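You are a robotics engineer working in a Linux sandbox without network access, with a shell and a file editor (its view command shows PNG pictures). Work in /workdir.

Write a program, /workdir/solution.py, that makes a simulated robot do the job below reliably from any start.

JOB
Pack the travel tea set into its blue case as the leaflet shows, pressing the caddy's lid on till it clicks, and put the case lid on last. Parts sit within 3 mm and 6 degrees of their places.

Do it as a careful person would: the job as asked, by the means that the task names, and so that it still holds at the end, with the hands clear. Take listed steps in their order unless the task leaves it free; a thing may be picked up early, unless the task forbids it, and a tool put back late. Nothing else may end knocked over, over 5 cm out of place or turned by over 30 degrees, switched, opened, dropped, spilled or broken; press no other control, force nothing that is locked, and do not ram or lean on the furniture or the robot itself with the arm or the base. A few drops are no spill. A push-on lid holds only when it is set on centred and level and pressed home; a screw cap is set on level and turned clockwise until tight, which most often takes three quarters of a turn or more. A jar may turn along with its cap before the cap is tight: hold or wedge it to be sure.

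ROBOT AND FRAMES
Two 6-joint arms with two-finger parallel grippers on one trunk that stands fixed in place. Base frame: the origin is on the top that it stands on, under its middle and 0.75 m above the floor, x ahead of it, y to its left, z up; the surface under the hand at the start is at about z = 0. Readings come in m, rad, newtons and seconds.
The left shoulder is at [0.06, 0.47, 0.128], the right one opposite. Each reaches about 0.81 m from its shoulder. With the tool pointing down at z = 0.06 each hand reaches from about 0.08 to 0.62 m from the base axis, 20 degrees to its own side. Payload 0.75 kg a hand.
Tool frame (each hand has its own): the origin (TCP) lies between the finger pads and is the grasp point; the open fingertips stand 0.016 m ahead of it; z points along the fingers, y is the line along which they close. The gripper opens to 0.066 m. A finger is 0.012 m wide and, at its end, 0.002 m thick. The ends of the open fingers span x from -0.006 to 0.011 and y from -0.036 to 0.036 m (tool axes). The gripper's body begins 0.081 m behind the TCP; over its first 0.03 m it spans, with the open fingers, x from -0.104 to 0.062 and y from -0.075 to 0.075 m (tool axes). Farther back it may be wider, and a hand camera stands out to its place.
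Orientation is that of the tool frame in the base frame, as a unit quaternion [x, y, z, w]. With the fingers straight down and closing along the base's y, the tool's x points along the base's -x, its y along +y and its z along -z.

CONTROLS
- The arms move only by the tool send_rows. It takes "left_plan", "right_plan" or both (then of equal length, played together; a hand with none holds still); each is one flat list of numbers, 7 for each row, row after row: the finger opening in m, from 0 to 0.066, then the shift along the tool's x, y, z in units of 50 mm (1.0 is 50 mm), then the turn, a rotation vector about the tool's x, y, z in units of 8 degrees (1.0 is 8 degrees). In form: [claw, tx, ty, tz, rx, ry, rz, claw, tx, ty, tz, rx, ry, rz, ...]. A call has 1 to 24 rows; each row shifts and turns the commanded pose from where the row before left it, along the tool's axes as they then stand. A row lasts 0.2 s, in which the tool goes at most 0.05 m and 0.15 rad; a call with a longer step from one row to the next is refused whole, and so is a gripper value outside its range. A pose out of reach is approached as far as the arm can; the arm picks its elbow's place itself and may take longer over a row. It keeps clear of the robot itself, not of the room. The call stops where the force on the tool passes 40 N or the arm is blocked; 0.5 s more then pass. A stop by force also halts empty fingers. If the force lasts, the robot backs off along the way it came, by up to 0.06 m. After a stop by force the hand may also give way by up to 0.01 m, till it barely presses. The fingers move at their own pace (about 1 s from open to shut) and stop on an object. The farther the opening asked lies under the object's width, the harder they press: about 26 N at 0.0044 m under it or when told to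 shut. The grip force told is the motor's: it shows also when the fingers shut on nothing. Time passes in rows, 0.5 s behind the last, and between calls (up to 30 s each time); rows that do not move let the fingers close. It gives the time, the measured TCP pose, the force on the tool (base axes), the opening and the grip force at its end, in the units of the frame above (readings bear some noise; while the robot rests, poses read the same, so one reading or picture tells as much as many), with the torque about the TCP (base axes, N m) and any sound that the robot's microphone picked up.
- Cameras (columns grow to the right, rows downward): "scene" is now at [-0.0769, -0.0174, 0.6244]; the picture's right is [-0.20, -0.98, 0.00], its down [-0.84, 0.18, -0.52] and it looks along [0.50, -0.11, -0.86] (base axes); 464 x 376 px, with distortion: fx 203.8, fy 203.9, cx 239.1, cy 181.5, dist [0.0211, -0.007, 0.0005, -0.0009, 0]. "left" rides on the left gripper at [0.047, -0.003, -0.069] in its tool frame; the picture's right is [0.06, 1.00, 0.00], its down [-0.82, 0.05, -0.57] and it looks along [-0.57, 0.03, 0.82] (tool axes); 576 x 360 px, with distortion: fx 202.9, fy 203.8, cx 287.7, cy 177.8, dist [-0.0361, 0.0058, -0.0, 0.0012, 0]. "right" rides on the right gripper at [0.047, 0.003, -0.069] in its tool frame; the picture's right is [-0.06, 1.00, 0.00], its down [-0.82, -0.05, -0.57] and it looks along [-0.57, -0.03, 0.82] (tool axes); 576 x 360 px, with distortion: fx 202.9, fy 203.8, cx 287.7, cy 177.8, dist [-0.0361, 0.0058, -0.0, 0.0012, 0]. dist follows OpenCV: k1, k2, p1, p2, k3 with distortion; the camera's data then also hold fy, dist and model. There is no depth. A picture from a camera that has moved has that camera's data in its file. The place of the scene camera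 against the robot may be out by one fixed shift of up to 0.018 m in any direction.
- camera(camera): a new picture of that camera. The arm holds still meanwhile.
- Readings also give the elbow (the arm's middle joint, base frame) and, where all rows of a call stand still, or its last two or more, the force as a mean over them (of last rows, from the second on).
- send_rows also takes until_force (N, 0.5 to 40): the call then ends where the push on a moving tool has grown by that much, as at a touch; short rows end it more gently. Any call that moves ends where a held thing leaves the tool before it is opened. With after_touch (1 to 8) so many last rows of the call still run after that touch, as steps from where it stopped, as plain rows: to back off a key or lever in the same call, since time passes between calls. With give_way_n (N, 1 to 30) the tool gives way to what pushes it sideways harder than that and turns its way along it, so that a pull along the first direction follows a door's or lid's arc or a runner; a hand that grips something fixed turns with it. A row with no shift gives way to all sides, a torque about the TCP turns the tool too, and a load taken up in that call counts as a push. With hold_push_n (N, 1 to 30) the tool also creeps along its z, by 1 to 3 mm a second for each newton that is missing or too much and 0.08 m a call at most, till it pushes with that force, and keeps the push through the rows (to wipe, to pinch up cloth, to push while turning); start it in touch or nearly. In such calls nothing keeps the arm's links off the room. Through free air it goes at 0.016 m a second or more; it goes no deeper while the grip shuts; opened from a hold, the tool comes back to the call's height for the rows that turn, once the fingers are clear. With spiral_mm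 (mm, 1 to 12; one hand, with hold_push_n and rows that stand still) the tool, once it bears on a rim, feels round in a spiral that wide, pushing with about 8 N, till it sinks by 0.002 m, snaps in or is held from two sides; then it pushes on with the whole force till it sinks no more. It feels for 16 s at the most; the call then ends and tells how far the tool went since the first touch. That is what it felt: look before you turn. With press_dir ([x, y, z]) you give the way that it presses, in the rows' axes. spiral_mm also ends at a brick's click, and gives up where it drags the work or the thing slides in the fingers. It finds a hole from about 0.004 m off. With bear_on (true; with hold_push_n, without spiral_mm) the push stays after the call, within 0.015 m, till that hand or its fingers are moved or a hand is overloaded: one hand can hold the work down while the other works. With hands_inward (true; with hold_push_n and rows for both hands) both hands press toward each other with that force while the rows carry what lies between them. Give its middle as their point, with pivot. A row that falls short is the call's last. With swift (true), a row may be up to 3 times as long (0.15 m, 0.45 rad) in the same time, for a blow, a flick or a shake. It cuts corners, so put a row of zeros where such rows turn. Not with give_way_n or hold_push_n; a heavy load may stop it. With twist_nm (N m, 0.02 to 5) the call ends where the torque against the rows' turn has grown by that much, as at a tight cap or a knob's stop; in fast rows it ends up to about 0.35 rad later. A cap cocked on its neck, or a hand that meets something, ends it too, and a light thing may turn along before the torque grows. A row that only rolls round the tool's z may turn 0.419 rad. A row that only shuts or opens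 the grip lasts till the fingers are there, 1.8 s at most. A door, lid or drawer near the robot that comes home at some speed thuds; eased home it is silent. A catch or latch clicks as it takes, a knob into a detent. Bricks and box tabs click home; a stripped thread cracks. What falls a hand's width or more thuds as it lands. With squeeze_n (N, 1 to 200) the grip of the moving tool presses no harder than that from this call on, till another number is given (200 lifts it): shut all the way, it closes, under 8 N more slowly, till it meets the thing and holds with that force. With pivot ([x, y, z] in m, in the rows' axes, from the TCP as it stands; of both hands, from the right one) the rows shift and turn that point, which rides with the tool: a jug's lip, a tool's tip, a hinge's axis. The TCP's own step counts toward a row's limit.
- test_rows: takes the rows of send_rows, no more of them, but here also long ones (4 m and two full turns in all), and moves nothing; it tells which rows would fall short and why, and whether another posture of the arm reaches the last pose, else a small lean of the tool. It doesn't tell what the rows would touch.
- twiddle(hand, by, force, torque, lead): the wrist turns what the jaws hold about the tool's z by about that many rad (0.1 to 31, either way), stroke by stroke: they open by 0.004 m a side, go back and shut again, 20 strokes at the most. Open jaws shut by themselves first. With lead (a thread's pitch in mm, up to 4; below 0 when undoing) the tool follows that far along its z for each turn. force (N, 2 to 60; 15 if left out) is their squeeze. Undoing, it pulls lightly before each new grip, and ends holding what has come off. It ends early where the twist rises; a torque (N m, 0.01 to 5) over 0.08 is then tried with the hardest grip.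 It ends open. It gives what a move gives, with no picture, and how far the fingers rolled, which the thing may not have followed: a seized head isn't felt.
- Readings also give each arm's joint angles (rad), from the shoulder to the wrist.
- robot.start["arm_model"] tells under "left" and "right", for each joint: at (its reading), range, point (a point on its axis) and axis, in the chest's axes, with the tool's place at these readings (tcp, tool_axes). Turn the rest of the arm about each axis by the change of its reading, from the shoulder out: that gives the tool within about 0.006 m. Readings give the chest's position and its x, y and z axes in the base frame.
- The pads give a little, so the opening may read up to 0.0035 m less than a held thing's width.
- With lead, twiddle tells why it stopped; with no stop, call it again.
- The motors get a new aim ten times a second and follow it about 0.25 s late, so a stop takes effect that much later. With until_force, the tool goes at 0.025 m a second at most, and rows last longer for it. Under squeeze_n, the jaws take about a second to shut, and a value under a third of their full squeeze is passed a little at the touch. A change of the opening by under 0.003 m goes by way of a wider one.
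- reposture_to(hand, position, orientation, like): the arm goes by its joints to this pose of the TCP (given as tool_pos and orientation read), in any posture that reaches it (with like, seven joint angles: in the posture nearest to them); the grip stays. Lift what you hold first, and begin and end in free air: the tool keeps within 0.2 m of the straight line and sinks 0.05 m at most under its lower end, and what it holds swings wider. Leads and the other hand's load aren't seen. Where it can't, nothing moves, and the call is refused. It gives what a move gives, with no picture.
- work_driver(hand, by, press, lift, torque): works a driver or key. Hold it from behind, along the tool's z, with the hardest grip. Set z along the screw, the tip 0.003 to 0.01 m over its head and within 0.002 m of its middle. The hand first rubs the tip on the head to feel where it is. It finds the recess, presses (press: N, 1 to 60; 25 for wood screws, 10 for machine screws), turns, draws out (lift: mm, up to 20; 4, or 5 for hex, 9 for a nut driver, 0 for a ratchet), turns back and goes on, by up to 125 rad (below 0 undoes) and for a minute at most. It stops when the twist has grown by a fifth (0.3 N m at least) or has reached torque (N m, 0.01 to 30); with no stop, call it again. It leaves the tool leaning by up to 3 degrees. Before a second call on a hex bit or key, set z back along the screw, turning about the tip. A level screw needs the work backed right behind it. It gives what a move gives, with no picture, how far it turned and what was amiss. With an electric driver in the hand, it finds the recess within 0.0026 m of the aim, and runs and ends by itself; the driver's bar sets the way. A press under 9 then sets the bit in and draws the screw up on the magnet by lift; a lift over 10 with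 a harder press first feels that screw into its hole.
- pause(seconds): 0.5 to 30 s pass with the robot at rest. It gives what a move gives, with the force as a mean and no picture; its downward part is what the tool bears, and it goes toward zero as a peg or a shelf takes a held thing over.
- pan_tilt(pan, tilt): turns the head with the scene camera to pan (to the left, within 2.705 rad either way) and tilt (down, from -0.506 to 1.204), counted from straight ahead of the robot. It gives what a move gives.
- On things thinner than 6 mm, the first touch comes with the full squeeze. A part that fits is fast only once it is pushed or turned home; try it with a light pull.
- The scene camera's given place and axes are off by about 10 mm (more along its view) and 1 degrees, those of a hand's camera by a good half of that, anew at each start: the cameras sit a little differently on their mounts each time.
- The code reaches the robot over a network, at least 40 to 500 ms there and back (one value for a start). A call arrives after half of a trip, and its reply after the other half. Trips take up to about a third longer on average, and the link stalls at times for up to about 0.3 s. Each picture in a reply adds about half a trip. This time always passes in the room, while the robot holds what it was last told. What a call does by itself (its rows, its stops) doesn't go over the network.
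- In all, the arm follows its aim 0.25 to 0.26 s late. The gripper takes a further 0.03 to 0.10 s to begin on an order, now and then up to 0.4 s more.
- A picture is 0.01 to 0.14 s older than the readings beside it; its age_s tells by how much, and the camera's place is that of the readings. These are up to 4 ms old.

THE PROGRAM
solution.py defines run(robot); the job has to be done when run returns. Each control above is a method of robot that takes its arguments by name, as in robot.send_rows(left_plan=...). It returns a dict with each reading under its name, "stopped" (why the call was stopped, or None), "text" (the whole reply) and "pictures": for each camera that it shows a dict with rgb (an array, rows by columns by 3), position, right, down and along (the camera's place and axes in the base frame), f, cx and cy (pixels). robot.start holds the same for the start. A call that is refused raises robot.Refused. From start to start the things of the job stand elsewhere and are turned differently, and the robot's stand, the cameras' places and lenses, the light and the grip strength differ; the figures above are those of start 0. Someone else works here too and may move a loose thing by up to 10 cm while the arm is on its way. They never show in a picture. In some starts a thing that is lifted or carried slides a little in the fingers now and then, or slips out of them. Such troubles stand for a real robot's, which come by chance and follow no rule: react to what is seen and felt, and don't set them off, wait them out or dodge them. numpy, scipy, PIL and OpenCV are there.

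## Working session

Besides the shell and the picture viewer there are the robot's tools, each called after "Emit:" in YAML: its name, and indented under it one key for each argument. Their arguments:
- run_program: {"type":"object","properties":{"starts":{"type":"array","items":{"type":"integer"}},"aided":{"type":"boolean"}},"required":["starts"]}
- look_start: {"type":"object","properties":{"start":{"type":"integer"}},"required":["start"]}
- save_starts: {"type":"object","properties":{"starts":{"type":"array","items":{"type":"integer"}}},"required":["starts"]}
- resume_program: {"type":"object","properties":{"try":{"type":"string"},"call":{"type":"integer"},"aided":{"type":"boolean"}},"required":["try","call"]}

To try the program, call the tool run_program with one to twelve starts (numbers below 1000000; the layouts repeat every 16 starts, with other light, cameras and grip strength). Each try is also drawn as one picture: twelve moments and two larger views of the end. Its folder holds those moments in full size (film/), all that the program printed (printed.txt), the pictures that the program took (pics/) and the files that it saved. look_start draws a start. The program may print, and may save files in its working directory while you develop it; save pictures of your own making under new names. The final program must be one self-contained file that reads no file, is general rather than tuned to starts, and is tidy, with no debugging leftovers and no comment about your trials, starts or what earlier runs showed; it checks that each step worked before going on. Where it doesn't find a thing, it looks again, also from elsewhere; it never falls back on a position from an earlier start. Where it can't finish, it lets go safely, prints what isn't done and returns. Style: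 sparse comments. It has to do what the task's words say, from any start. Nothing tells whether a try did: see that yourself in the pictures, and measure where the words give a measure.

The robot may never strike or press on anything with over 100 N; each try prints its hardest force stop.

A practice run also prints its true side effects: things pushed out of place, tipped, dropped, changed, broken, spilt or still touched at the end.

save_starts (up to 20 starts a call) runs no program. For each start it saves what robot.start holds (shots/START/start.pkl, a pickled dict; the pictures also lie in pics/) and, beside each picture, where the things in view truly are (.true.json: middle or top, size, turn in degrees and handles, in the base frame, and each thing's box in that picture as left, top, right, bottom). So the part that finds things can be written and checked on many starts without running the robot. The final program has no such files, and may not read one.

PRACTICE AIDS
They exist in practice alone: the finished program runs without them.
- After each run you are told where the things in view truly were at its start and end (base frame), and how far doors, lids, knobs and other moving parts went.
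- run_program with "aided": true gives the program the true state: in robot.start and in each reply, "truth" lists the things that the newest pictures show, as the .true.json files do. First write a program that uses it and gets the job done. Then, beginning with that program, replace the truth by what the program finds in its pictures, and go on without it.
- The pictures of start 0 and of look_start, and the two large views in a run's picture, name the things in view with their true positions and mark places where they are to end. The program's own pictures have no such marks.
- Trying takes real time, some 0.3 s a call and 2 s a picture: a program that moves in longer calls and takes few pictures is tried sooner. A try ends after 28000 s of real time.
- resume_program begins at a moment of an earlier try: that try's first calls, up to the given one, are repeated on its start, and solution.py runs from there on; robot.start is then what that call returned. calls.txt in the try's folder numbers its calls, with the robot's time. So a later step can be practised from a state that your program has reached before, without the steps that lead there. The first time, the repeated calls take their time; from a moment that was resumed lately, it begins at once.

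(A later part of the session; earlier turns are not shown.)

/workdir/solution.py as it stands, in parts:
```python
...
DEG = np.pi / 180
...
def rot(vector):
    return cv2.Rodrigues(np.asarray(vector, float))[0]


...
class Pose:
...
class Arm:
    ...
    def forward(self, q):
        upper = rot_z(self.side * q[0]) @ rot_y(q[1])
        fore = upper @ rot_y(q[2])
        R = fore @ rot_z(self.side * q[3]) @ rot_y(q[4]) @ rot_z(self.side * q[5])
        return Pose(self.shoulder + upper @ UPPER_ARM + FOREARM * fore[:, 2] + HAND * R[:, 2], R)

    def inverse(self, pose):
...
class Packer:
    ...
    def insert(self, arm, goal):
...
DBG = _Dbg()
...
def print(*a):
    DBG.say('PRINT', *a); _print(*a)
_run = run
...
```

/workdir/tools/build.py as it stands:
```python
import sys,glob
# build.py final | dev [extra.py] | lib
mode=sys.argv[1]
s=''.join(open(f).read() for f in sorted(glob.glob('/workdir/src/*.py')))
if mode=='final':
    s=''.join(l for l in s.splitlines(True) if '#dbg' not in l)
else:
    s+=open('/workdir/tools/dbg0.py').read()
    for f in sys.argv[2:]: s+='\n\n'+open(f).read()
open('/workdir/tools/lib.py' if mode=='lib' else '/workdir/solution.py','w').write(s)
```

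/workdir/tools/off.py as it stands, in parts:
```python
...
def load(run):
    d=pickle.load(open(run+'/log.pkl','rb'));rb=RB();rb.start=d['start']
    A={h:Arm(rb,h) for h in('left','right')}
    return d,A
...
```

```bash
cd /workdir && cat > tools/undef.py <<'E'
import symtable,builtins,sys,ast,re
src=open('/workdir/solution.py').read();top=symtable.symtable(src,'s','exec')
G={s.get_name() for s in top.get_symbols() if s.is_assigned() or s.is_imported() or s.is_namespace()}|set(dir(builtins))
used=set()
def walk(t):
    for s in t.get_symbols():
        if s.is_global() and s.is_referenced():
            used.add(s.get_name())
            if s.get_name() not in G: print('undefined',s.get_name(),'in',t.get_name())
    for c in t.get_children(): walk(c)
walk(top)
print('unused globals',[g for g in G-set(dir(builtins))-used])
T=ast.parse(src);attrs={n.attr for n in ast.walk(T) if isinstance(n,ast.Attribute) and isinstance(n.ctx,ast.Load)}
defs={f.name for c in T.body if isinstance(c,ast.ClassDef) for f in c.body if isinstance(f,ast.FunctionDef)}
print('unused methods',[d for d in defs-attrs if not d.startswith('__')])
stored={n.attr for n in ast.walk(T) if isinstance(n,ast.Attribute) and isinstance(n.ctx,ast.Store)}|defs|{n.id for n in ast.walk(T) if isinstance(n,ast.Name) and isinstance(n.ctx,ast.Store)}
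print('unknown attrs',{n.attr for n in ast.walk(T) if isinstance(n,ast.Attribute) and isinstance(n.value,ast.Name) and n.value.id in('self','table','arm','view','part','thing','packer') and n.attr not in stored})
E
python3 tools/undef.py; cat > tools/mock.py <<'E'
# replays the pictures of a run with a kinematic robot: catches Python errors
import sys;sys.path.insert(0,'/workdir/tools')
from off import *
d,A=load(glob.glob('/workdir/runs/*'+sys.argv[1])[-1]);DBG.on=True
class Mock:
    class Refused(Exception): pass
    def __init__(s): s.start=d['start'];s.r=dict(d['start']);s.n=0;s.P={h:A[h].forward(A[h].q) for h in A}
    def send_rows(s,left_plan=None,right_plan=None,**o):
        h='left' if left_plan else 'right';rows=np.reshape(left_plan or right_plan,(-1,7))
        for r in rows: s.P[h]=s.P[h]@Pose(r[1:4]*.05,rot(r[4:]*8*DEG))
        s.r={**s.r,h+'_tool_pos':s.P[h].p,h+'_joint angles':np.insert(A[h].inverse(s.P[h]),2,0),h+'_grip_width':rows[-1,0] or d['log'][s.n]['width'],'text':'head pan\n','t':s.r['t']+.2*len(rows)+.5}
        return s.r
    def camera(s,camera):
        if s.n>=int(sys.argv[2]): raise SystemExit
        e=d['log'][s.n];s.n+=1
        return {'pictures':{camera:{**e['pic'],'rgb':cv2.imdecode(e['pic']['png'],1)}}}
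try: lib._run(Mock())
except SystemExit: pass
finally: print('\n'.join(DBG.lines)[-3000:])
E
time python3 tools/mock.py 011_start0 19
```

```text
unused globals ['Post', 'Handling', '_']
unused methods ['restore']
unknown attrs set()
   2    TEXT 
   5    TEXT 
   7    TEXT 
  10    TEXT 
  13    TEXT 
  13 calibrated 4 0.69
  16    TEXT 
  19    TEXT 
  23    TEXT 
  25    TEXT 
  28    TEXT 
  30    TEXT 
  32    TEXT 
  35    TEXT 
  37    TEXT 
  37 calibrated 10 0.80
  39    TEXT 
  42    TEXT 
  47    TEXT 
  48    TEXT 
  48 calibrated 13 1.12
  48   discover cup:0.57 caddy lid:0.54 cup:0.50 cup:0.48 caddy:0.47 teapot lid:0.46 cup:0.46 teapot:0.45 strainer:0.39
  48 checkpoint 32 teapot
  48 PLAN teapot at [384.9 205.7   9.0] tilt 0 left cost 0.6 pitch 0 yaw 74->75 direct
  51    TEXT 
  51   #14 look teapot s=0.60 n=90 [ 0.3 -0.7  0.3] [-0.5 -0.2  0.1]
  52    TEXT 
  52   #15 look teapot s=0.62 n=180 [ 0.2 -0.3  0.2] [-0.5 -0.1  0.9]
  53    TEXT 
  54    TEXT 
  54    TEXT 
  55    TEXT 
  57    TEXT 
  57    down True [-1.4  2.4 -5.3] [0.4 0.2 0.6]
  58    TEXT 
  59    TEXT 
  59    TEXT 
  60    TEXT 
  60   grasp error [ 1.3 -2.3  5.4] width 56.00 0.00
  61    TEXT 
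  61   #16 hand teapot s=0.64 n=69 [-0.4  1.4  6.2] [  0.1  -0.4 134.8] [2.0 0.4 7.2]
  66    TEXT 
  67    TEXT 
  67   #17 hand teapot s=0.58 n=63 [-0.0  0.0  0.0] [0.0 0.1 0.0] [2.0 0.5 7.2]
  67   #17 case case s=0.66 n=120 [-0.5  0.2  0.2] [0.0 0.2 0.0]
  68    TEXT 
  68    TEXT 
  69    TEXT 
  70    TEXT 
  70   hover error [-0.2 -2.0  6.8 -0.6 -0.6 -0.5]
  70   #18 hand teapot s=0.60 n=65 [ 0.0  0.0 -0.0] [ 0.0  0.0 -0.1] [1.9 0.5 7.2]
  70   #18 case case s=0.61 n=107 [-0.8  0.3  0.4] [0.1 0.1 0.0]
  70    TEXT 
  71    TEXT 
  72    TEXT 
  72    TEXT 
  72   hover error [-0.9 -2.5  6.8 -0.7 -0.4 -0.5]
  75    TEXT 
  75    down True [ 0.6  2.8 -6.7] [0.4 0.2 0.6]
  75   left -9.93
  76    TEXT 
  78    TEXT 
  79    TEXT 
real	0m43.060s
user	0m41.635s
sys	0m1.330s
```

Emit:
run_program:
  starts: [1,2,3,4,5,8]
  aided: true

```text
start 1: the program ran to its end; ended at 1115 s after 776 calls; force stops 0; side effects: none; picture: runs/012_start1/film.png
truly, at the start (base frame, m): green tea cup middle [0.189, 0.195, 0.029], turned 176.0 degrees; green tea cup middle [0.374, 0.282, 0.02], turned -14.0 degrees; green tea cup middle [0.139, 0.119, 0.025], turned -170.0 degrees; green tea cup middle [0.166, 0.028, 0.029], turned -165.0 degrees; green travel teapot middle [0.385, 0.198, 0.037], turned -90.0 degrees; steel tea strainer middle [0.385, 0.125, 0.033], turned -90.0 degrees; green teapot lid middle [0.306, 0.119, 0.023], turned 10.0 degrees; red tea caddy middle [0.224, -0.143, 0.04], turned 120.0 degrees; blue case lid middle [0.285, -0.322, 0.069], turned 67.0 degrees; gold caddy lid middle [0.129, -0.105, 0.008], turned -40.0 degrees; tea set case middle [0.35, -0.04, 0.023], turned -90.0 degrees; tea set work board middle [0.3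, -0.07, 0.005], turned -90.0 degrees; wooden bead middle [0.243, 0.28, 0.021], turned 10.0 degrees; wooden bead middle [0.251, 0.293, 0.021], turned 135.0 degrees; wooden bead middle [0.229, 0.287, 0.021], turned -14.0 degrees; tea set leaflet middle [0.552, -0.06, 0.133], turned -90.0 degrees
truly, at the end (base frame, m): green tea cup middle [0.316, 0.034, 0.037], turned 176.0 degrees; green tea cup middle [0.315, -0.037, 0.037], turned -8.0 degrees; green tea cup middle [0.314, -0.103, 0.037], turned -177.0 degrees; green tea cup middle [0.388, -0.038, 0.037], turned -60.0 degrees; green travel teapot middle [0.383, 0.027, 0.045], turned -91.0 degrees; steel tea strainer middle [0.384, 0.033, 0.061], turned 179.0 degrees; green teapot lid middle [0.384, 0.034, 0.091], turned 8.0 degrees; red tea caddy middle [0.388, -0.103, 0.048], turned -90.0 degrees; blue case lid middle [0.266, -0.326, 0.069], turned 69.0 degrees; gold caddy lid middle [0.388, -0.103, 0.077], turned 146.0 degrees; case lid middle [0.234, 0.331, 0.029], turned to -0.0 degrees (shut 0.0, open 170.0); bead case middle [0.234, 0.331, 0.021], turned -117.0 degrees; upper notebook cover middle [0.287, 0.363, 0.014], turned to -0.0 degrees (shut 0.0, open 178.0); notebook middle [0.287, 0.363, 0.01], turned -72.0 degrees; lower notebook cover middle [0.286, 0.361, 0.007], turned to -0.0 degrees (shut 0.0, open 178.0); notebook middle [0.286, 0.361, 0.003], turned -73.0 degrees
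truly, parts that move: case lid turns from 0 (shut) to 170 (open) degrees: -0 at the start, -0 to -0 on the way, -0 at the end; upper notebook cover turns from 0 (shut) to 178 (open) degrees: -0 at the start, -0 to -0 on the way, -0 at the end; lower notebook cover turns from 0 (shut) to 178 (open) degrees: -0 at the start, -0 to -0 on the way, -0 at the end
the teapot lid is not where it was
the cup does not go in
the case is not where it was
the fingers met something on the way to the cup
the caddy lid does not sit right
the caddy lid is not where it was
the case lid can't be watched
the case lid can't be watched
the case lid can't be watched
the case lid can't be watched
the case lid can't be watched
the case lid can't be watched
the case lid slipped out of the fingers
the case lid can't be watched
the case lid can't be watched
the case lid can't be watched
Not packed: case lid
real 2173 s, cpu 80 s, 172 pictures, 604 calls, t=1115

start 2: the program ran to its end; ended at 994 s after 591 calls; force stops 0; side effects: none; picture: runs/012_start2/film.png
truly, at the start (base frame, m): green tea cup middle [0.164, 0.033, 0.029], turned 93.0 degrees; green tea cup middle [0.145, -0.218, 0.026], turned -97.0 degrees; green tea cup middle [0.165, -0.127, 0.029], turned -168.0 degrees; green tea cup middle [0.3, 0.125, 0.029], turned -90.0 degrees; green travel teapot middle [0.385, 0.216, 0.037], turned -176.0 degrees; steel tea strainer middle [0.385, 0.125, 0.033], turned -90.0 degrees; green teapot lid middle [0.216, 0.175, 0.023], turned 135.0 degrees; red tea caddy middle [0.227, 0.062, 0.04], turned 105.0 degrees; blue case lid middle [0.3, -0.28, 0.069], turned 0.0 degrees; gold caddy lid middle [0.105, 0.153, 0.008], turned 119.0 degrees; tea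 set case middle [0.35, -0.04, 0.023], turned -90.0 degrees; tea set work board middle [0.3, -0.07, 0.005], turned -90.0 degrees; wooden bead middle [0.243, 0.28, 0.021], turned 10.0 degrees; wooden bead middle [0.251, 0.293, 0.021], turned 135.0 degrees; wooden bead middle [0.229, 0.287, 0.021], turned -14.0 degrees; wooden bead middle [0.257, 0.307, 0.021], turned -100.0 degrees
truly, at the end (base frame, m): green tea cup middle [0.386, -0.045, 0.037], turned 153.0 degrees; green tea cup middle [0.312, -0.11, 0.037], turned -100.0 degrees; green tea cup middle [0.313, -0.043, 0.037], turned -169.0 degrees; green tea cup middle [0.313, 0.028, 0.037], turned -91.0 degrees; green travel teapot middle [0.382, 0.021, 0.045], turned -90.0 degrees; steel tea strainer middle [0.381, 0.028, 0.061], turned 179.0 degrees; green teapot lid middle [0.381, 0.028, 0.091], turned 179.0 degrees; red tea caddy middle [0.384, -0.108, 0.048], turned -92.0 degrees; blue case lid middle [0.292, -0.293, 0.069], turned 1.0 degrees; gold caddy lid middle [0.384, -0.108, 0.077], turned 13.0 degrees; case lid middle [0.234, 0.331, 0.029], turned to -0.0 degrees (shut 0.0, open 170.0); bead case middle [0.234, 0.331, 0.021], turned -117.0 degrees; upper notebook cover middle [0.287, 0.363, 0.014], turned to -0.0 degrees (shut 0.0, open 178.0); notebook middle [0.287, 0.363, 0.01], turned -72.0 degrees; lower notebook cover middle [0.286, 0.361, 0.007], turned to -0.0 degrees (shut 0.0, open 178.0); notebook middle [0.286, 0.361, 0.003], turned -73.0 degrees
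truly, parts that move: case lid turns from 0 (shut) to 170 (open) degrees: -0 at the start, -0 to -0 on the way, -0 at the end; upper notebook cover turns from 0 (shut) to 178 (open) degrees: -0 at the start, -0 to -0 on the way, -0 at the end; lower notebook cover turns from 0 (shut) to 178 (open) degrees: -0 at the start, -0 to -0 on the way, -0 at the end
the teapot is turned otherwise than it seemed
the case lid caught on something
the case lid can't be watched
the case lid caught on something
the case lid caught on something
the case lid can't be watched
the case lid can't be watched
the case lid can't be watched
the case lid caught on something
the case lid caught on something
the case lid can't be watched
Not packed: case lid
real 1820 s, cpu 69 s, 129 pictures, 462 calls, t=994

start 3: the program ran to its end; ended at 219 s after 117 calls; force stops 0; side effects: none; picture: runs/012_start3/film.png
truly, at the start (base frame, m): green tea cup middle [0.259, 0.193, 0.029], turned 104.0 degrees; green tea cup middle [0.204, 0.101, 0.029], turned -104.0 degrees; green tea cup middle [0.14, -0.031, 0.025], turned -14.0 degrees; green tea cup middle [0.345, 0.335, 0.02], turned -63.0 degrees; green travel teapot middle [0.422, 0.208, 0.037], turned -14.0 degrees; steel tea strainer middle [0.385, 0.125, 0.033], turned -90.0 degrees; green teapot lid middle [0.137, 0.213, 0.018], turned -52.0 degrees; red tea caddy middle [0.312, 0.125, 0.04], turned -2.0 degrees; blue case lid middle [0.212, -0.301, 0.069], turned -16.0 degrees; gold caddy lid middle [0.22, 0.031, 0.017], turned -70.0 degrees; tea set case middle [0.35, -0.04, 0.023], turned -90.0 degrees; tea set work board middle [0.3, -0.07, 0.005], turned -90.0 degrees; tea set leaflet middle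 [0.552, -0.06, 0.133], turned -90.0 degrees; wooden bead middle [0.238, 0.324, 0.021], turned 16.0 degrees; wooden bead middle [0.245, 0.338, 0.021], turned 141.0 degrees; wooden bead middle [0.223, 0.33, 0.021], turned -7.0 degrees
truly, at the end (base frame, m): green tea cup middle [0.259, 0.193, 0.029], turned 104.0 degrees; green tea cup middle [0.204, 0.101, 0.029], turned -104.0 degrees; green tea cup middle [0.14, -0.031, 0.025], turned -14.0 degrees; green tea cup middle [0.345, 0.335, 0.02], turned -63.0 degrees; green travel teapot middle [0.381, 0.021, 0.045], turned -89.0 degrees; steel tea strainer middle [0.381, 0.029, 0.061], turned 178.0 degrees; green teapot lid middle [0.382, 0.029, 0.091], turned -143.0 degrees; red tea caddy middle [0.312, 0.125, 0.04], turned -2.0 degrees; blue case lid middle [0.212, -0.301, 0.069], turned -16.0 degrees; gold caddy lid middle [0.22, 0.031, 0.017], turned -70.0 degrees; case lid middle [0.224, 0.374, 0.029], turned to -0.0 degrees (shut 0.0, open 170.0); bead case middle [0.224, 0.374, 0.021], turned -111.0 degrees; upper notebook cover middle [0.273, 0.412, 0.014], turned to -0.0 degrees (shut 0.0, open 178.0); notebook middle [0.273, 0.412, 0.01], turned -66.0 degrees; lower notebook cover middle [0.271, 0.41, 0.007], turned to -0.0 degrees (shut 0.0, open 178.0); notebook middle [0.271, 0.41, 0.003], turned -67.0 degrees
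truly, parts that move: case lid turns from 0 (shut) to 170 (open) degrees: -0 at the start, -0 to -0 on the way, -0 at the end; upper notebook cover turns from 0 (shut) to 178 (open) degrees: -0 at the start, -0 to -0 on the way, -0 at the end; lower notebook cover turns from 0 (shut) to 178 (open) degrees: -0 at the start, -0 to -0 on the way, -0 at the end
the right arm finds no clear way
the right arm finds no clear way
the right arm finds no clear way
the right arm finds no clear way
the right arm finds no clear way
the right arm finds no clear way
the right arm finds no clear way
the right arm finds no clear way
the right arm finds no clear way
the right arm finds no clear way
Not packed: cup, cup, cup, cup, caddy, caddy lid, case lid
real 418 s, cpu 66 s, 32 pictures, 85 calls, t=219

start 4: the program ran to its end; ended at 1032 s after 617 calls; force stops 0; side effects: none; picture: runs/012_start4/film.png
truly, at the start (base frame, m): green tea cup middle [0.315, 0.119, 0.029], turned 88.0 degrees; green tea cup middle [0.215, 0.125, 0.029], turned -90.0 degrees; green tea cup middle [0.223, 0.024, 0.029], turned 83.0 degrees; green tea cup middle [0.278, 0.182, 0.029], turned -16.0 degrees; green travel teapot middle [0.398, 0.239, 0.037], turned 2.0 degrees; steel tea strainer middle [0.378, 0.157, 0.033], turned 176.0 degrees; green teapot lid middle [0.138, 0.155, 0.018], turned -72.0 degrees; red tea caddy middle [0.202, -0.108, 0.04], turned -74.0 degrees; blue case lid middle [0.256, -0.358, 0.069], turned 121.0 degrees; gold caddy lid middle [0.083, -0.092, 0.008], turned -88.0 degrees; tea set case middle [0.35, -0.04, 0.023], turned -90.0 degrees; tea set work board middle [0.3, -0.07, 0.005], turned -90.0 degrees; tea set leaflet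 middle [0.552, -0.06, 0.133], turned -90.0 degrees; wooden bead middle [0.243, 0.28, 0.021], turned 10.0 degrees; wooden bead middle [0.251, 0.293, 0.021], turned 135.0 degrees; wooden bead middle [0.229, 0.287, 0.021], turned -14.0 degrees
truly, at the end (base frame, m): green tea cup middle [0.314, 0.009, 0.037], turned 85.0 degrees; green tea cup middle [0.309, -0.128, 0.037], turned -78.0 degrees; green tea cup middle [0.385, -0.065, 0.037], turned 79.0 degrees; green tea cup middle [0.313, -0.061, 0.037], turned -18.0 degrees; green travel teapot middle [0.382, -0.001, 0.045], turned -92.0 degrees; steel tea strainer middle [0.383, 0.005, 0.061], turned 84.0 degrees; green teapot lid middle [0.383, 0.004, 0.091], turned 43.0 degrees; red tea caddy middle [0.402, -0.116, 0.068], turned -13.0 degrees; blue case lid middle [0.256, -0.358, 0.069], turned 121.0 degrees; gold caddy lid middle [0.403, -0.117, 0.097], turned 167.0 degrees; case lid middle [0.234, 0.331, 0.029], turned to -0.0 degrees (shut 0.0, open 170.0); wooden bead middle [0.2, 0.335, 0.021], turned 160.0 degrees; wooden bead middle [0.228, 0.321, 0.021], turned -150.0 degrees; bead case middle [0.234, 0.331, 0.021], turned -117.0 degrees; upper notebook cover middle [0.287, 0.363, 0.014], turned to -0.0 degrees (shut 0.0, open 178.0); notebook middle [0.287, 0.363, 0.01], turned -72.0 degrees
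truly, parts that move: case lid turns from 0 (shut) to 170 (open) degrees: -0 at the start, -0 to -0 on the way, -0 at the end; upper notebook cover turns from 0 (shut) to 178 (open) degrees: -0 at the start, -0 to -0 on the way, -0 at the end; lower notebook cover turns from 0 (shut) to 178 (open) degrees: -0 at the start, -0 to -0 on the way, -0 at the end
the fingers met something on the way to the cup
the caddy lid does not sit right
the caddy lid does not sit right
the case is not where it was
the case is not where it was
the caddy lid is not where it was
the caddy lid is not to be found
the caddy lid is not to be found
the caddy lid is not to be found
the caddy lid is not to be found
the caddy lid is not to be found
Not packed: caddy lid, case lid
real 1992 s, cpu 105 s, 183 pictures, 434 calls, t=1032

start 5: the program ran to its end; ended at 877 s after 647 calls; force stops 0; side effects: none; picture: runs/012_start5/film.png
truly, at the start (base frame, m): green tea cup middle [0.269, 0.261, 0.029], turned -95.0 degrees; green tea cup middle [0.268, 0.188, 0.029], turned 159.0 degrees; green tea cup middle [0.166, 0.119, 0.029], turned -135.0 degrees; green tea cup middle [0.136, 0.255, 0.024], turned 44.0 degrees; green travel teapot middle [0.385, 0.248, 0.037], turned -90.0 degrees; steel tea strainer middle [0.385, 0.175, 0.033], turned -90.0 degrees; green teapot lid middle [0.141, 0.035, 0.019], turned -123.0 degrees; red tea caddy middle [0.407, -0.191, 0.04], turned -128.0 degrees; blue case lid middle [0.214, -0.191, 0.069], turned 0.0 degrees; gold caddy lid middle [0.125, -0.06, 0.008], turned -166.0 degrees; tea set case middle [0.35, 0.01, 0.023], turned -90.0 degrees; tea set work board middle [0.3, -0.02, 0.005], turned -90.0 degrees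; tea set leaflet middle [0.552, -0.01, 0.133], turned -90.0 degrees; wooden bead middle [0.257, 0.357, 0.021], turned -100.0 degrees; wooden bead middle [0.251, 0.343, 0.021], turned 135.0 degrees; case lid middle [0.234, 0.381, 0.029], turned to -0.0 degrees (shut 0.0, open 170.0)
truly, at the end (base frame, m): green tea cup middle [0.312, -0.06, 0.037], turned -95.0 degrees; green tea cup middle [0.313, 0.078, 0.037], turned 160.0 degrees; green tea cup middle [0.314, 0.007, 0.037], turned -135.0 degrees; green tea cup middle [0.387, 0.005, 0.037], turned 165.0 degrees; green travel teapot middle [0.381, 0.071, 0.045], turned -91.0 degrees; steel tea strainer middle [0.38, 0.077, 0.061], turned 180.0 degrees; green teapot lid middle [0.379, 0.077, 0.091], turned -80.0 degrees; red tea caddy middle [0.386, -0.058, 0.048], turned -91.0 degrees; blue case lid middle [0.215, -0.198, 0.069], turned 5.0 degrees; gold caddy lid middle [0.386, -0.059, 0.077], turned -151.0 degrees; case lid middle [0.234, 0.381, 0.029], turned to -0.0 degrees (shut 0.0, open 170.0); bead case middle [0.234, 0.381, 0.021], turned -117.0 degrees; wooden bead middle [0.229, 0.337, 0.021], turned -14.0 degrees; upper notebook cover middle [0.287, 0.413, 0.014], turned to -0.0 degrees (shut 0.0, open 178.0); notebook middle [0.287, 0.413, 0.01], turned -72.0 degrees; scribble pad middle [0.245, -0.45, 0.004], turned -98.0 degrees
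truly, parts that move: case lid turns from 0 (shut) to 170 (open) degrees: -0 at the start, -0 to -0 on the way, -0 at the end; upper notebook cover turns from 0 (shut) to 178 (open) degrees: -0 at the start, -0 to -0 on the way, -0 at the end; lower notebook cover turns from 0 (shut) to 178 (open) degrees: -0 at the start, -0 to -0 on the way, -0 at the end; binder clip lever turns from 0 (shut) to 38 (open) degrees: -0 at the start, -0 to -0 on the way, -0 at the end
the teapot is not where it was
the teapot is not where it was
the teapot lid slipped out of the fingers
the caddy lid does not sit right
the caddy lid is not where it was
the case lid slipped out of the fingers
the case lid slipped out of the fingers
the case lid can't be watched
the case lid can't be watched
the case lid can't be watched
the case lid caught on something
the case lid can't be watched
the case lid can't be watched
the case lid can't be watched
the case lid can't be watched
Not packed: case lid
real 1737 s, cpu 86 s, 154 pictures, 493 calls, t=877

start 8: the program ran to its end; ended at 192 s after 103 calls; force stops 0; side effects: none; picture: runs/012_start8/film.png
truly, at the start (base frame, m): green tea cup middle [0.346, 0.329, 0.02], turned -34.0 degrees; green tea cup middle [0.144, 0.055, 0.026], turned -12.0 degrees; green tea cup middle [0.215, 0.095, 0.029], turned -90.0 degrees; green tea cup middle [0.14, -0.045, 0.025], turned -117.0 degrees; green travel teapot middle [0.385, 0.248, 0.037], turned -90.0 degrees; steel tea strainer middle [0.385, 0.175, 0.033], turned -90.0 degrees; green teapot lid middle [0.281, 0.184, 0.023], turned -154.0 degrees; red tea caddy middle [0.103, 0.197, 0.022], turned -98.0 degrees; blue case lid middle [0.298, -0.269, 0.069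], turned 112.0 degrees; gold caddy lid middle [0.223, 0.013, 0.017], turned 115.0 degrees; tea set case middle [0.35, 0.01, 0.023], turned -90.0 degrees; tea set work board middle [0.3, -0.02, 0.005], turned -90.0 degrees; marker cap middle [0.484, 0.464, 0.06], turned -168.0 degrees; case lid middle [0.234, 0.381, 0.029], turned to -0.0 degrees (shut 0.0, open 170.0); upper notebook cover middle [0.287, 0.413, 0.014], turned to -0.0 degrees (shut 0.0, open 178.0); blue jumbo whiteboard marker middle [0.489, 0.416, 0.043], turned -168.0 degrees
truly, at the end (base frame, m): green tea cup middle [0.346, 0.329, 0.02], turned -34.0 degrees; green tea cup middle [0.144, 0.055, 0.026], turned -12.0 degrees; green tea cup middle [0.215, 0.095, 0.029], turned -90.0 degrees; green tea cup middle [0.14, -0.045, 0.025], turned -117.0 degrees; green travel teapot middle [0.379, 0.07, 0.045], turned -90.0 degrees; steel tea strainer middle [0.38, 0.077, 0.061], turned -180.0 degrees; green teapot lid middle [0.38, 0.076, 0.091], turned 156.0 degrees; red tea caddy middle [0.103, 0.197, 0.022], turned -98.0 degrees; blue case lid middle [0.298, -0.269, 0.069], turned 112.0 degrees; gold caddy lid middle [0.223, 0.013, 0.017], turned 115.0 degrees; case lid middle [0.234, 0.381, 0.029], turned to -0.0 degrees (shut 0.0, open 170.0); bead case middle [0.234, 0.381, 0.021], turned -117.0 degrees; wooden bead middle [0.229, 0.337, 0.021], turned -14.0 degrees; upper notebook cover middle [0.287, 0.413, 0.014], turned to -0.0 degrees (shut 0.0, open 178.0); notebook middle [0.287, 0.413, 0.01], turned -72.0 degrees; scribble pad middle [0.245, -0.45, 0.004], turned -98.0 degrees
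truly, parts that move: case lid turns from 0 (shut) to 170 (open) degrees: -0 at the start, -0 to -0 on the way, -0 at the end; upper notebook cover turns from 0 (shut) to 178 (open) degrees: -0 at the start, -0 to -0 on the way, -0 at the end; lower notebook cover turns from 0 (shut) to 178 (open) degrees: -0 at the start, -0 to -0 on the way, -0 at the end
the left arm finds no clear way
the left arm finds no clear way
the left arm finds no clear way
the left arm finds no clear way
the left arm finds no clear way
the left arm finds no clear way
the left arm finds no clear way
the left arm finds no clear way
the left arm finds no clear way
the left arm finds no clear way
Not packed: cup, cup, cup, cup, caddy, caddy lid, case lid
real 384 s, cpu 70 s, 32 pictures, 71 calls, t=192
```

```bash
cd /workdir
f(){ awk -v a="$2" -v b="$3" '$0~a{p=1} p&&$0~b&&n++>0{exit} p' runs/012_start$1/debug.txt | cut -c1-260; }; for s in 1 2 4 5; do echo == $s; awk '/PLAN caddy lid/{p=1} /PLAN case lid/{exit} p' runs/012_start$s/debug.txt | grep -E "PLAN|TEXT|left|press|seated|spiral|PRINT|hand|set" | cut -c1-240 | head -17; done
```

```text
== 1
 678 PLAN caddy lid at [ 129.0 -102.8   -1.4] tilt 0 right cost 6.9 pitch 0 yaw -180->-1 direct
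 701   #103 hand caddy lid s=0.49 n=28 [-0.5 -0.2  0.3] [-0.3 -2.9  0.0] [ 2.1  0.2 10.8]
 709   #104 hand caddy lid s=0.48 n=27 [-0.1 -0.1  0.2] [ 0.4 -0.1 -0.0] [ 2.1  0.1 10.6]
 713   #105 hand caddy lid s=0.54 n=30 [-0.1 -0.0  0.2] [0.3 0.1 0.0] [ 2.2  0.0 10.4]
 720    TEXT heard: snap
 720   left 2.73
 723   pressed [  6.6   2.0 -18.9] [-2.5 -2.2 14.9]
 723   #106 hand caddy lid s=0.34 n=18 [-2.0  0.4  2.0] [-3.1 16.2  0.4] [4.0 0.4 8.3]
 728   #107 set caddy lid s=0.19 n=7 [0.9 2.0 1.4] [-0.6 -1.4  0.3]
 728   seated [  5.4   4.3 -15.4] 14.00 0.00
 728 PRINT the caddy lid does not sit right
 728 PLAN caddy lid at [390.6 -98.7  54.2] tilt 14 right cost 3.1 pitch -8 yaw 44->44 direct
 731 PRINT the caddy lid is not where it was
 745   #110 set caddy lid s=0.51 n=31 [ 2.0  1.2 -0.2] [ 1.4 -0.0 -0.0]
 745   seated [1.4 1.9 0.5] 1.16 0.00
== 2
 503 PLAN caddy lid at [104.9 153.5   0.2] tilt 0 right cost 7.5 pitch -16 yaw 90->-18 direct
 532   #69 hand caddy lid s=0.42 n=23 [-0.1  1.7 -3.9] [-6.8 -0.3  0.1] [ 1.0  0.0 16.5]
 538   #70 hand caddy lid s=0.51 n=27 [-3.4  1.0  5.9] [-0.8 -5.0 -0.0] [ 2.0 -0.1  9.7]
 541   #71 hand caddy lid s=0.43 n=23 [-0.1  0.1  0.1] [ 0.3  0.0 -0.0] [ 2.1 -0.0  9.5]
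 548    TEXT heard: snap
 550   left 1.52
 552   pressed [ 2.8  2.4 -0.1] [-4.1 -3.6 20.6]
 552   #72 hand caddy lid s=0.51 n=26 [-0.6  0.1  1.1] [-0.2  4.0  0.1] [ 2.2 -0.0  8.3]
 559   #73 set caddy lid s=0.42 n=29 [-0.3  0.4 -0.4] [-2.8 -0.4  0.1]
 559   seated [1.7 2.4 0.8] 3.39 0.00
== 4
 427 PLAN caddy lid at [ 84.2 -93.9  -0.7] tilt 0 right cost 6.3 pitch 0 yaw 105->-77 direct
 446   #70 hand caddy lid s=0.44 n=24 [ 0.3 -1.6  2.6] [-2.7 -0.6  0.0] [2.8 0.2 8.5]
 454   #71 hand caddy lid s=0.51 n=27 [-0.1  0.0 -0.7] [ 0.4 -0.2 -0.0] [2.8 0.1 9.1]
 459   #72 hand caddy lid s=0.50 n=27 [0.0 0.0 0.0] [-0.0  0.2 -0.0] [2.8 0.1 9.1]
 462   left 2.15
 465    TEXT heard: snap
 465   pressed [ 1.4  3.5 -9.5] [-1.3  0.1 19.4]
 465   #73 hand caddy lid s=0.30 n=18 [-0.3 -0.7  0.4] [-9.6 -1.5 -0.3] [ 2.3 -0.3  8.8]
 471   #74 set caddy lid s=0.24 n=14 [-1.4 -0.8  4.1] [-4.5 -1.0 -0.1]
 471   seated [-0.3  2.2 -5.4] 12.66 0.00
 471 PRINT the caddy lid does not sit right
 471 PLAN caddy lid at [ 387.6 -114.1   64.2] tilt 13 right cost 2.6 pitch 0 yaw 88->163 direct
 489   #77 hand caddy lid s=0.44 n=25 [-0.2 -0.8  0.5] [-1.9 -0.5  0.0] [ 2.7  0.2 10.7]
 493   #78 hand caddy lid s=0.53 n=30 [ 0.6 -0.2  0.9] [-0.1 -1.1 -0.0] [3.3 0.2 9.8]
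 497   #79 hand caddy lid s=0.44 n=25 [0.2 0.2 1.3] [1.6 4.7 0.1] [ 3.4 -0.1  8.5]
 504   left 14.31
 505    TEXT heard: pop
== 5
 488 PLAN caddy lid at [122.8 -60.3  -0.4] tilt 0 right cost 9.7 pitch -16 yaw -30->-16 direct
 502   #86 hand caddy lid s=0.49 n=26 [-2.0  1.0  2.6] [ 1.3  2.0 -0.0] [ 3.1 -0.2  9.7]
 505   #87 hand caddy lid s=0.45 n=24 [ 0.1 -0.1 -0.0] [-0.2 -0.1  0.0] [ 3.0 -0.2  9.8]
 508   #88 hand caddy lid s=0.45 n=24 [-0.0  0.1  0.0] [-0.3  0.1 -0.0] [ 3.0 -0.1  9.7]
 512   left 2.02
 514    TEXT heard: snap
 514   pressed [  4.1   0.5 -15.1] [-0.7  0.2 15.1]
 514   #89 hand caddy lid s=0.30 n=19 [  0.6  -0.1 -11.7] [ 4.2 15.4  0.5] [ 6.3 -0.5 21.0]
 519   #90 set caddy lid s=0.21 n=4 [0.7 0.7 0.6] [-3.0 -0.0  0.7]
 519 PRINT the caddy lid does not sit right
 519 PLAN caddy lid at [385.9 -59.3  43.1] tilt 14 right cost 6.1 pitch -8 yaw 0->-16 direct
 522 PRINT the caddy lid is not where it was
 534   #93 set caddy lid s=0.43 n=29 [ 1.2 -0.3 -0.8] [ 2.6  2.6 -0.0]
 534   seated [ 0.8 -0.7 -0.6] 4.10 0.00
```

```bash
cd /workdir && grep -h "TEXT" runs/012_start*/debug.txt | cut -c6-230 | sed 's/[0-9]\+/N/g' | sort | uniq -c | sort -rn | head -12; echo; grep -E "PLAN" runs/012_start3/debug.txt | sed -n 4p;  grep -E "PLAN" runs/012_start8/debug.txt | sed -n 4p; echo == 4; grep -B9 -A3 "met something" runs/012_start4/debug.txt | cut -c1-130; echo == 1;  grep -B62 "does not go in" runs/012_start1/debug.txt | grep -E "left|spiral|TEXT|hover|PLAN" | cut -c1-200 | head -24
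```

```text
      6    TEXT heard: snap
      3    TEXT stopped in row N (right hand): the held thing left the tool; the commanded pose is now the measured one
      2    TEXT stopped in row N (right hand): it sank and bears again, or is held from two sides; the commanded pose is now the measured one
      2    TEXT heard: pop
      1    TEXT stopped in row N (left hand): the held thing left the tool; the commanded pose is now the measured one
      1    TEXT stopped in row N (left hand): it sank and bears again, or is held from two sides; the commanded pose is now the measured one

 213 PLAN cup at [147.4 -29.8   6.1] tilt 19 right cost 1.7 pitch 0 yaw 119->120 direct
 172 PLAN cup at [156.8  54.2   8.4] tilt 26 left cost 2.1 pitch -9 yaw 165->-75 direct
== 4
 334   #53 set cup s=0.62 n=77 [ 0.3 -1.0 -0.9] [-1.1  0.3 -0.0]
 334   #53 case case s=0.54 n=297 [-0.1  0.1  0.5] [ 0.3 -0.0  0.0]
 334   seated [ 1.6 -0.8 -1.1] 1.33 0.00
 334 checkpoint 204 cup
 334 PLAN cup at [218.0 123.1   9.2] tilt 0 right cost 3.6 pitch -18 yaw 75->90 direct
 343   #54 look cup s=0.68 n=85 [ 0.2 -0.9  1.0] [-0.7  0.1 -0.0]
 345   #55 look cup s=0.67 n=161 [ 0.1 -0.5  0.2] [-0.7  0.1  0.0]
 351    down False [-2.1 -1.5 14.8] [0.2 1.2 0.0]
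 352    down False [-2.4 -3.9 13.5] [-2.1 -8.1 -1.8]
 352 PRINT the fingers met something on the way to the cup
 356 checkpoint 217 cup
 356 PLAN cup at [218.4 122.2  10.4] tilt 0 right cost 3.6 pitch -18 yaw 75->90 direct
 358   #56 look cup s=0.68 n=85 [-0.2  0.2 -0.3] [-0.6  0.2 -0.0]
== 1
 347   hover error [-0.1 -1.0 -1.8 -0.2  0.2 -0.1]
 352   hover error [ 1.0 -1.7 -1.0 -0.3 -0.1  0.0]
 354   left 14.42
 360   hover error [ 0.7  2.1 -4.4  0.6  0.5 -0.0]
 364   hover error [-0.4 -0.4  0.5 -0.1  0.0  0.3]
 371   left 5.64
 378   hover error [ 1.0 -0.2 -4.1  0.2  0.0 -0.2]
 382   hover error [ 1.9 -1.5  1.5 -0.5 -0.5  0.2]
 385   left 13.81
 391   hover error [ 1.0 -0.2 -8.5  0.4 -0.0  0.1]
 396   hover error [ 0.3  0.3  0.6 -0.6 -0.0 -0.1]
 402   left 12.52
 408   hover error [-0.4 -0.5  4.7 -0.5 -0.2  0.0]
 412   hover error [ 0.0  1.2 -1.2  0.4  0.2  0.2]
 414   left 4.84
 421   hover error [-1.4 -0.9  4.8 -0.2 -0.2  0.0]
 425   hover error [ 0.7  0.9 -2.2  0.2 -0.0 -0.0]
 431   left 15.73
```

```bash
cd /workdir && awk '$1>=320 && $1<=376' runs/012_start1/debug.txt | cut -c1-125 | head -44; echo; grep "case case" runs/012_start4/debug.txt | awk '{printf "%s:%s%s%s ", $1,$7,$8,$9}' | cut -c1-900
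```

```text
 323   #47 set cup s=0.69 n=81 [-0.3  0.0 -1.0] [-0.3  0.4  0.0]
 323   #47 case case s=0.44 n=221 [-0.1  0.6  0.5] [0.1 0.3 0.0]
 323   seated [ 0.4  0.7 -0.6] 0.25 0.00
 323 checkpoint 192 cup
 323 PLAN cup at [375.2 284.1   0.7] tilt 0 left cost 1.9 pitch -9 yaw -45->-45 direct
 328   #48 look cup s=0.69 n=84 [ 0.1  0.1 -0.1] [ 0.6  0.5 -0.0]
 329   #49 look cup s=0.70 n=164 [-0.4  0.2  0.3] [ 0.5  0.9 -0.0]
 335    down True [ 1.7 -1.1  1.6] [ 0.5 -1.1  2.9]
 337   grasp error [-0.0 -0.3 -1.0] width 42.90 22.70
 339   #50 hand cup s=0.57 n=54 [0.1 0.6 0.4] [ 0.7  1.1 -0.0] [2.4 0.6 4.3]
 343   #51 hand cup s=0.62 n=59 [ 0.0  0.0 -0.1] [ 0.1 -0.1 -0.0] [2.4 0.6 4.4]
 343   #51 case case s=0.49 n=126 [0.3 0.1 0.5] [-0.2  0.4  0.0]
 347   hover error [-0.1 -1.0 -1.8 -0.2  0.2 -0.1]
 347   #52 hand cup s=0.64 n=62 [ 0.9 -0.5  0.5] [-2.1 -3.5  0.0] [2.6 0.6 3.9]
 347   #52 case case s=0.57 n=146 [0.1 0.1 0.7] [-0.0  0.1  0.0]
 352   hover error [ 1.0 -1.7 -1.0 -0.3 -0.1  0.0]
 353    down False [ 0.6 -0.6 17.5] [-2.1  5.1 -1.0]
 354    down False [ 0.6 -0.6 17.4] [ 0.5 -1.2  1.4]
 354   left 14.42
 356   #53 hand cup s=0.66 n=63 [0.0 0.0 0.0] [-0.1 -0.2 -0.0] [2.6 0.6 3.9]
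 356   #53 case case s=0.54 n=149 [ 0.1 -0.3  0.5] [-0.1  0.2 -0.0]
 360   hover error [ 0.7  2.1 -4.4  0.6  0.5 -0.0]
 360   #54 hand cup s=0.65 n=62 [ 0.0 -0.0  0.0] [-0.2  0.0  0.0] [2.6 0.6 3.9]
 360   #54 case case s=0.57 n=151 [-0.1 -0.0  0.5] [-0.1  0.2  0.0]
 364   hover error [-0.4 -0.4  0.5 -0.1  0.0  0.3]
 365    down False [-0.0 -0.7 25.3] [-1.0  2.9 -0.3]
 367    down False [-1.2 -0.1 22.0] [-1.9  5.1 -1.4]
 369    down False [-1.2  1.2 20.0] [-7.2 14.2 -2.0]
 370    down False [-0.1  1.3 11.8] [ 2.6 -3.1 -0.8]
 371    down False [-0.1  1.0  8.7] [ 0.6 -0.8 -1.9]
 371   left 5.64
 373   #55 hand cup s=0.66 n=63 [ 0.9 -1.0  0.0] [-3.3 -3.2  0.0] [2.8 0.6 3.9]
 373   #55 case case s=0.57 n=160 [-0.0 -0.1  0.3] [-0.1  0.2 -0.1]

119:[-0.20.40.0] 124:[-0.40.20.1] 136:[-0.3-0.3-0.1] 155:[0.6-0.2 159:[0.3-0.2 172:[0.3-0.1 192:[0.2-0.1 197:[-0.10.3-0.1] 210:[-0.3-0.0-0.3] 232:[0.3-0.5 233:[0.3-0.6 243:[0.5-0.2 264:[-0.30.40.4] 267:[-0.40.40.3] 273:[-0.10.50.3] 275:[-0.70.50.2] 281:[-0.50.60.4] 285:[-0.40.60.3] 297:[-0.60.50.2] 316:[-0.10.30.5] 321:[0.00.20.3] 334:[-0.10.10.5] 374:[0.5-0.5 379:[0.5-0.5 393:[0.6-0.7 412:[0.00.10.4] 415:[0.20.50.7] 427:[0.00.40.7] 454:[-0.0-0.1-0.2] 459:[-0.1-0.10.2] 471:[0.20.10.6] 493:[-0.1-0.00.4] 497:[-0.3-0.20.4] 505:[-0.8-0.40.6] 510:[-0.6-0.31.0] 530:[0.9-0.4 554:[0.80.40.1] 596:[0.20.00.4] 601:[0.2-0.1 609:[0.1-0.7 614:[0.1-0.8 640:[1.90.10.8] 683:[0.0-0.0 716:[-0.20.00.4] 738:[-0.20.00.4] 756:[0.1-0.4 788:[-0.50.10.2] 810:[-0.50.10.2] 828:[0.3-0.0 859:[-0.2-0.00.2] 882:[-0.2-0.00.2] 899:[0.1-0.3 931:[-0.50.00.2] 953:[-0.50.00.2] 971:[0.2-0.3 1003:[-0.10.20.3] 1025:[-0.10.20.3]
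```

```bash
cd /workdir && cat > /tmp/t5.py <<'E'
import pickle,numpy as np,sys
np.set_printoptions(precision=1,suppress=True,linewidth=200,floatmode='fixed',sign=' ')
d=pickle.load(open('runs/012_start1/log.pkl','rb'));C=d['calls']
for a,b in zip(C,C[1:]):
    if 343<b['t']<365 and 'goal' in b:
        print('%.0f n%d want'%(b['t'],b['n']),(b['goal']-a['q'])[:5]*1e3,'lead',b['lead'][:5]*1e3,'got',(b['q']-a['q'])[:5]*1e3)
    elif 343<b['t']<365: print('%.0f stop'%b['t'],(b['q']-a['q'])[:5]*1e3)
# per start: error after reversals / continuing, free moves only
for s in (1,2,3,4,5,8):
    d=pickle.load(open('runs/012_start%d/log.pkl'%s,'rb'))
    for h in('left','right'):
        C=[c for c in d['calls'] if c['h']==h];R=[[] for _ in range(6)];K=[[] for _ in range(6)]
        for z,a,b in zip(C,C[1:],C[2:]):
            if 'goal' in a and 'goal' in b and not b['opt'] and not a['opt'] and b['n']<=3:
                pm=a['q']-z['q'];w=b['goal']-a['q'];e=b['q']-b['goal']
                for j in range(6):
                    if abs(pm[j])>1.5e-3 and abs(w[j])>1e-3: (R if pm[j]*w[j]<0 else K)[j].append(e[j]*np.sign(w[j])*1e3)
        print(s,h[0],'rev',np.array([np.mean(x) if x else 0 for x in R]),np.array([np.std(x) if x else 0 for x in R]),'same',np.array([np.mean(x) if x else 0 for x in K]),np.array([np.std(x) if x else 0 for x in K]))
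E
python3 /tmp/t5.py
```

```text
344 n1 want [ -4.9 -22.3  61.4  35.0 -49.1] lead [ 0.0  0.0  0.0  0.0  0.0] got [ -6.4 -13.9  61.2  25.8 -51.2]
345 n1 want [ 1.5 -8.3  0.2  9.2  2.1] lead [ 4.9  0.0  0.0  0.0  0.0] got [-0.2  0.0  0.9  4.2  1.1]
346 n1 want [ 1.7 -8.4 -0.7  5.0  1.0] lead [  0.0   0.0 -11.3   0.0   0.0] got [ 0.1 -1.6 -0.4 19.0  5.0]
347 n1 want [  1.5  -6.8  -0.2 -13.9  -4.0] lead [ 0.0  0.0  0.0  0.0  0.0] got [ 0.9 -3.3 -0.6 -9.2 -9.0]
349 n1 want [ -11.7   58.9 -113.6   32.8  116.7] lead [-6.4 18.0 -0.3  4.0  0.0] got [-11.5  38.2 -85.6  34.2 100.3]
350 n1 want [ -0.1  20.7 -28.1  -1.4  16.4] lead [ 0.0  0.0  0.0 -2.6  0.0] got [ -0.5  27.4 -40.3  -6.1  28.0]
351 n1 want [  0.3  -6.6  12.3   4.7 -11.7] lead [  0.0 -11.4   0.0   0.0   0.0] got [-0.4 -1.4 -9.4  6.0  2.8]
352 n1 want [  0.7  -5.2  21.7  -1.3 -14.5] lead [ 5.3  0.0  0.0 -2.7  0.0] got [ -0.1   0.7  14.3   0.0 -18.0]
353 stop [  1.0  -2.2  24.2  -3.9 -20.0]
354 stop [-0.0  0.0  0.3  0.0 -0.3]
356 n4 want [ -0.1  -6.2 -44.1   2.7  53.4] lead [ 0.0 -9.0 -6.0  2.0  1.0] got [ -0.2  -3.8 -24.5   4.0  40.3]
357 n1 want [-1.5  5.6 -7.3  3.8 -4.0] lead [-3.3 18.0  0.0  1.3 -2.0] got [  0.7   3.4 -18.3   3.0   2.9]
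358 n1 want [-2.2  2.2 11.0  0.8 -7.0] lead [ 0.0  0.0  1.0  0.0  0.0] got [ 0.4  0.5 -1.8  2.0 -5.7]
359 n1 want [-2.6  1.7 12.8 -1.1 -1.3] lead [ 0.0  0.0  0.0 -2.9  0.0] got [-0.3 -0.4 10.6 -4.0 -0.2]
360 n1 want [-2.3  2.1  2.2  2.9 -1.2] lead [ 0.0  0.0  0.0  1.1  0.0] got [-6.1  9.8  1.8  6.1  5.4]
361 n1 want [ 5.0 -5.9  2.1 -6.6 -7.3] lead [  2.6 -10.4   0.0  -0.8   0.0] got [ 0.2  1.9 -3.0 -6.0 -5.9]
362 n1 want [ 4.8 -7.8  5.1 -0.6 -1.4] lead [ 0.0  0.0  0.0  0.0  0.0] got [ 3.4 -1.4  6.6 -0.1 -4.1]
363 n1 want [ 1.4 -6.4 -1.5 -0.6  2.7] lead [  0.0   0.0 -10.5   0.0   0.0] got [ 0.9 -3.6 -1.7 -1.1  5.3]
364 n1 want [ 0.4 -2.8  0.2  0.5 -2.6] lead [ 0.0  0.0  0.0  3.5  0.0] got [ 1.1 -2.8 -1.4  1.1 -1.8]
1 l rev [-2.7 -7.2 -3.9 -1.4 -0.1 -3.5] [ 2.1  5.5  8.5  3.1  6.8  3.2] same [-0.3  0.0  2.4  1.8  2.5  2.5] [ 1.3  5.2  6.9  3.7  5.0  2.6]
1 r rev [-3.4 -6.2 -4.5 -2.9 -0.8 -2.5] [ 2.7  8.8  8.4  3.4  4.7  6.3] same [ 0.1  1.3  4.1  0.6  2.5  0.8] [ 2.5  4.4  6.3  2.4  5.5  4.4]
2 l rev [-2.0 -7.9 -3.2 -0.9  0.0 -2.4] [ 0.9  3.7  7.5  3.1  5.0  3.0] same [ 0.9  1.2  1.7  4.9  2.5 -0.0] [ 2.8  4.5  6.6  2.4  6.0  3.2]
2 r rev [-3.0 -4.4 -6.1 -1.0 -1.3 -3.1] [ 3.1  6.4  7.5  2.5  5.1  3.6] same [ 0.6  2.0  3.6  0.1  2.3  1.3] [ 3.8  4.2  6.6  3.2  5.5  3.9]
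3 l rev [-4.4 -4.4 -0.8  0.2  1.0 -3.0] [ 2.2  5.5  5.0  3.1  6.8  2.1] same [ 1.4  1.5  1.8  1.2 -1.9  4.1] [ 2.0  5.1  6.4  3.0  4.4  3.2]
3 r rev [ 0  0  0  0  0  0] [ 0  0  0  0  0  0] same [ 0  0  0  0  0  0] [ 0  0  0  0  0  0]
4 l rev [-3.3 -5.5 -2.5 -0.9  1.1 -3.2] [ 1.5  5.5  6.2  2.7  5.0  2.3] same [-0.8  1.0  1.8  0.5  0.2 -0.2] [ 2.6  5.3  7.7  1.2  5.1  3.9]
4 r rev [-5.3 -4.8 -5.9 -3.7 -3.4 -1.3] [ 5.6  6.0  8.0  3.7  6.7  3.3] same [-1.0  1.1 -0.6  2.4  0.6  1.7] [ 3.0  5.2  6.0  4.5  6.5  3.9]
5 l rev [-3.3 -5.4 -7.2 -1.5 -1.2 -2.1] [ 1.8  6.5  8.7  2.8  5.9  2.8] same [ 1.1  2.3  3.7  0.3  3.3  0.2] [  2.4   6.6  10.5   2.5   8.0   2.8]
5 r rev [-4.7 -4.0 -4.7 -2.2 -0.4 -2.2] [ 3.0  8.9  8.3  2.5  5.8  4.4] same [-0.8  2.4  5.1  1.2  3.3  0.5] [ 1.6  4.6  7.6  2.6  5.8  3.7]
8 l rev [-2.0 -3.4 -2.1 -2.7  1.4 -1.1] [ 1.2  0.7  3.9  2.7  3.4  4.2] same [-1.0  2.0 -1.6  1.7 -3.2  0.6] [ 0.9  2.9  5.4  1.2  5.2  2.7]
8 r rev [ 0  0  0  0  0  0] [ 0  0  0  0  0  0] same [ 0  0  0  0  0  0] [ 0  0  0  0  0  0]
```

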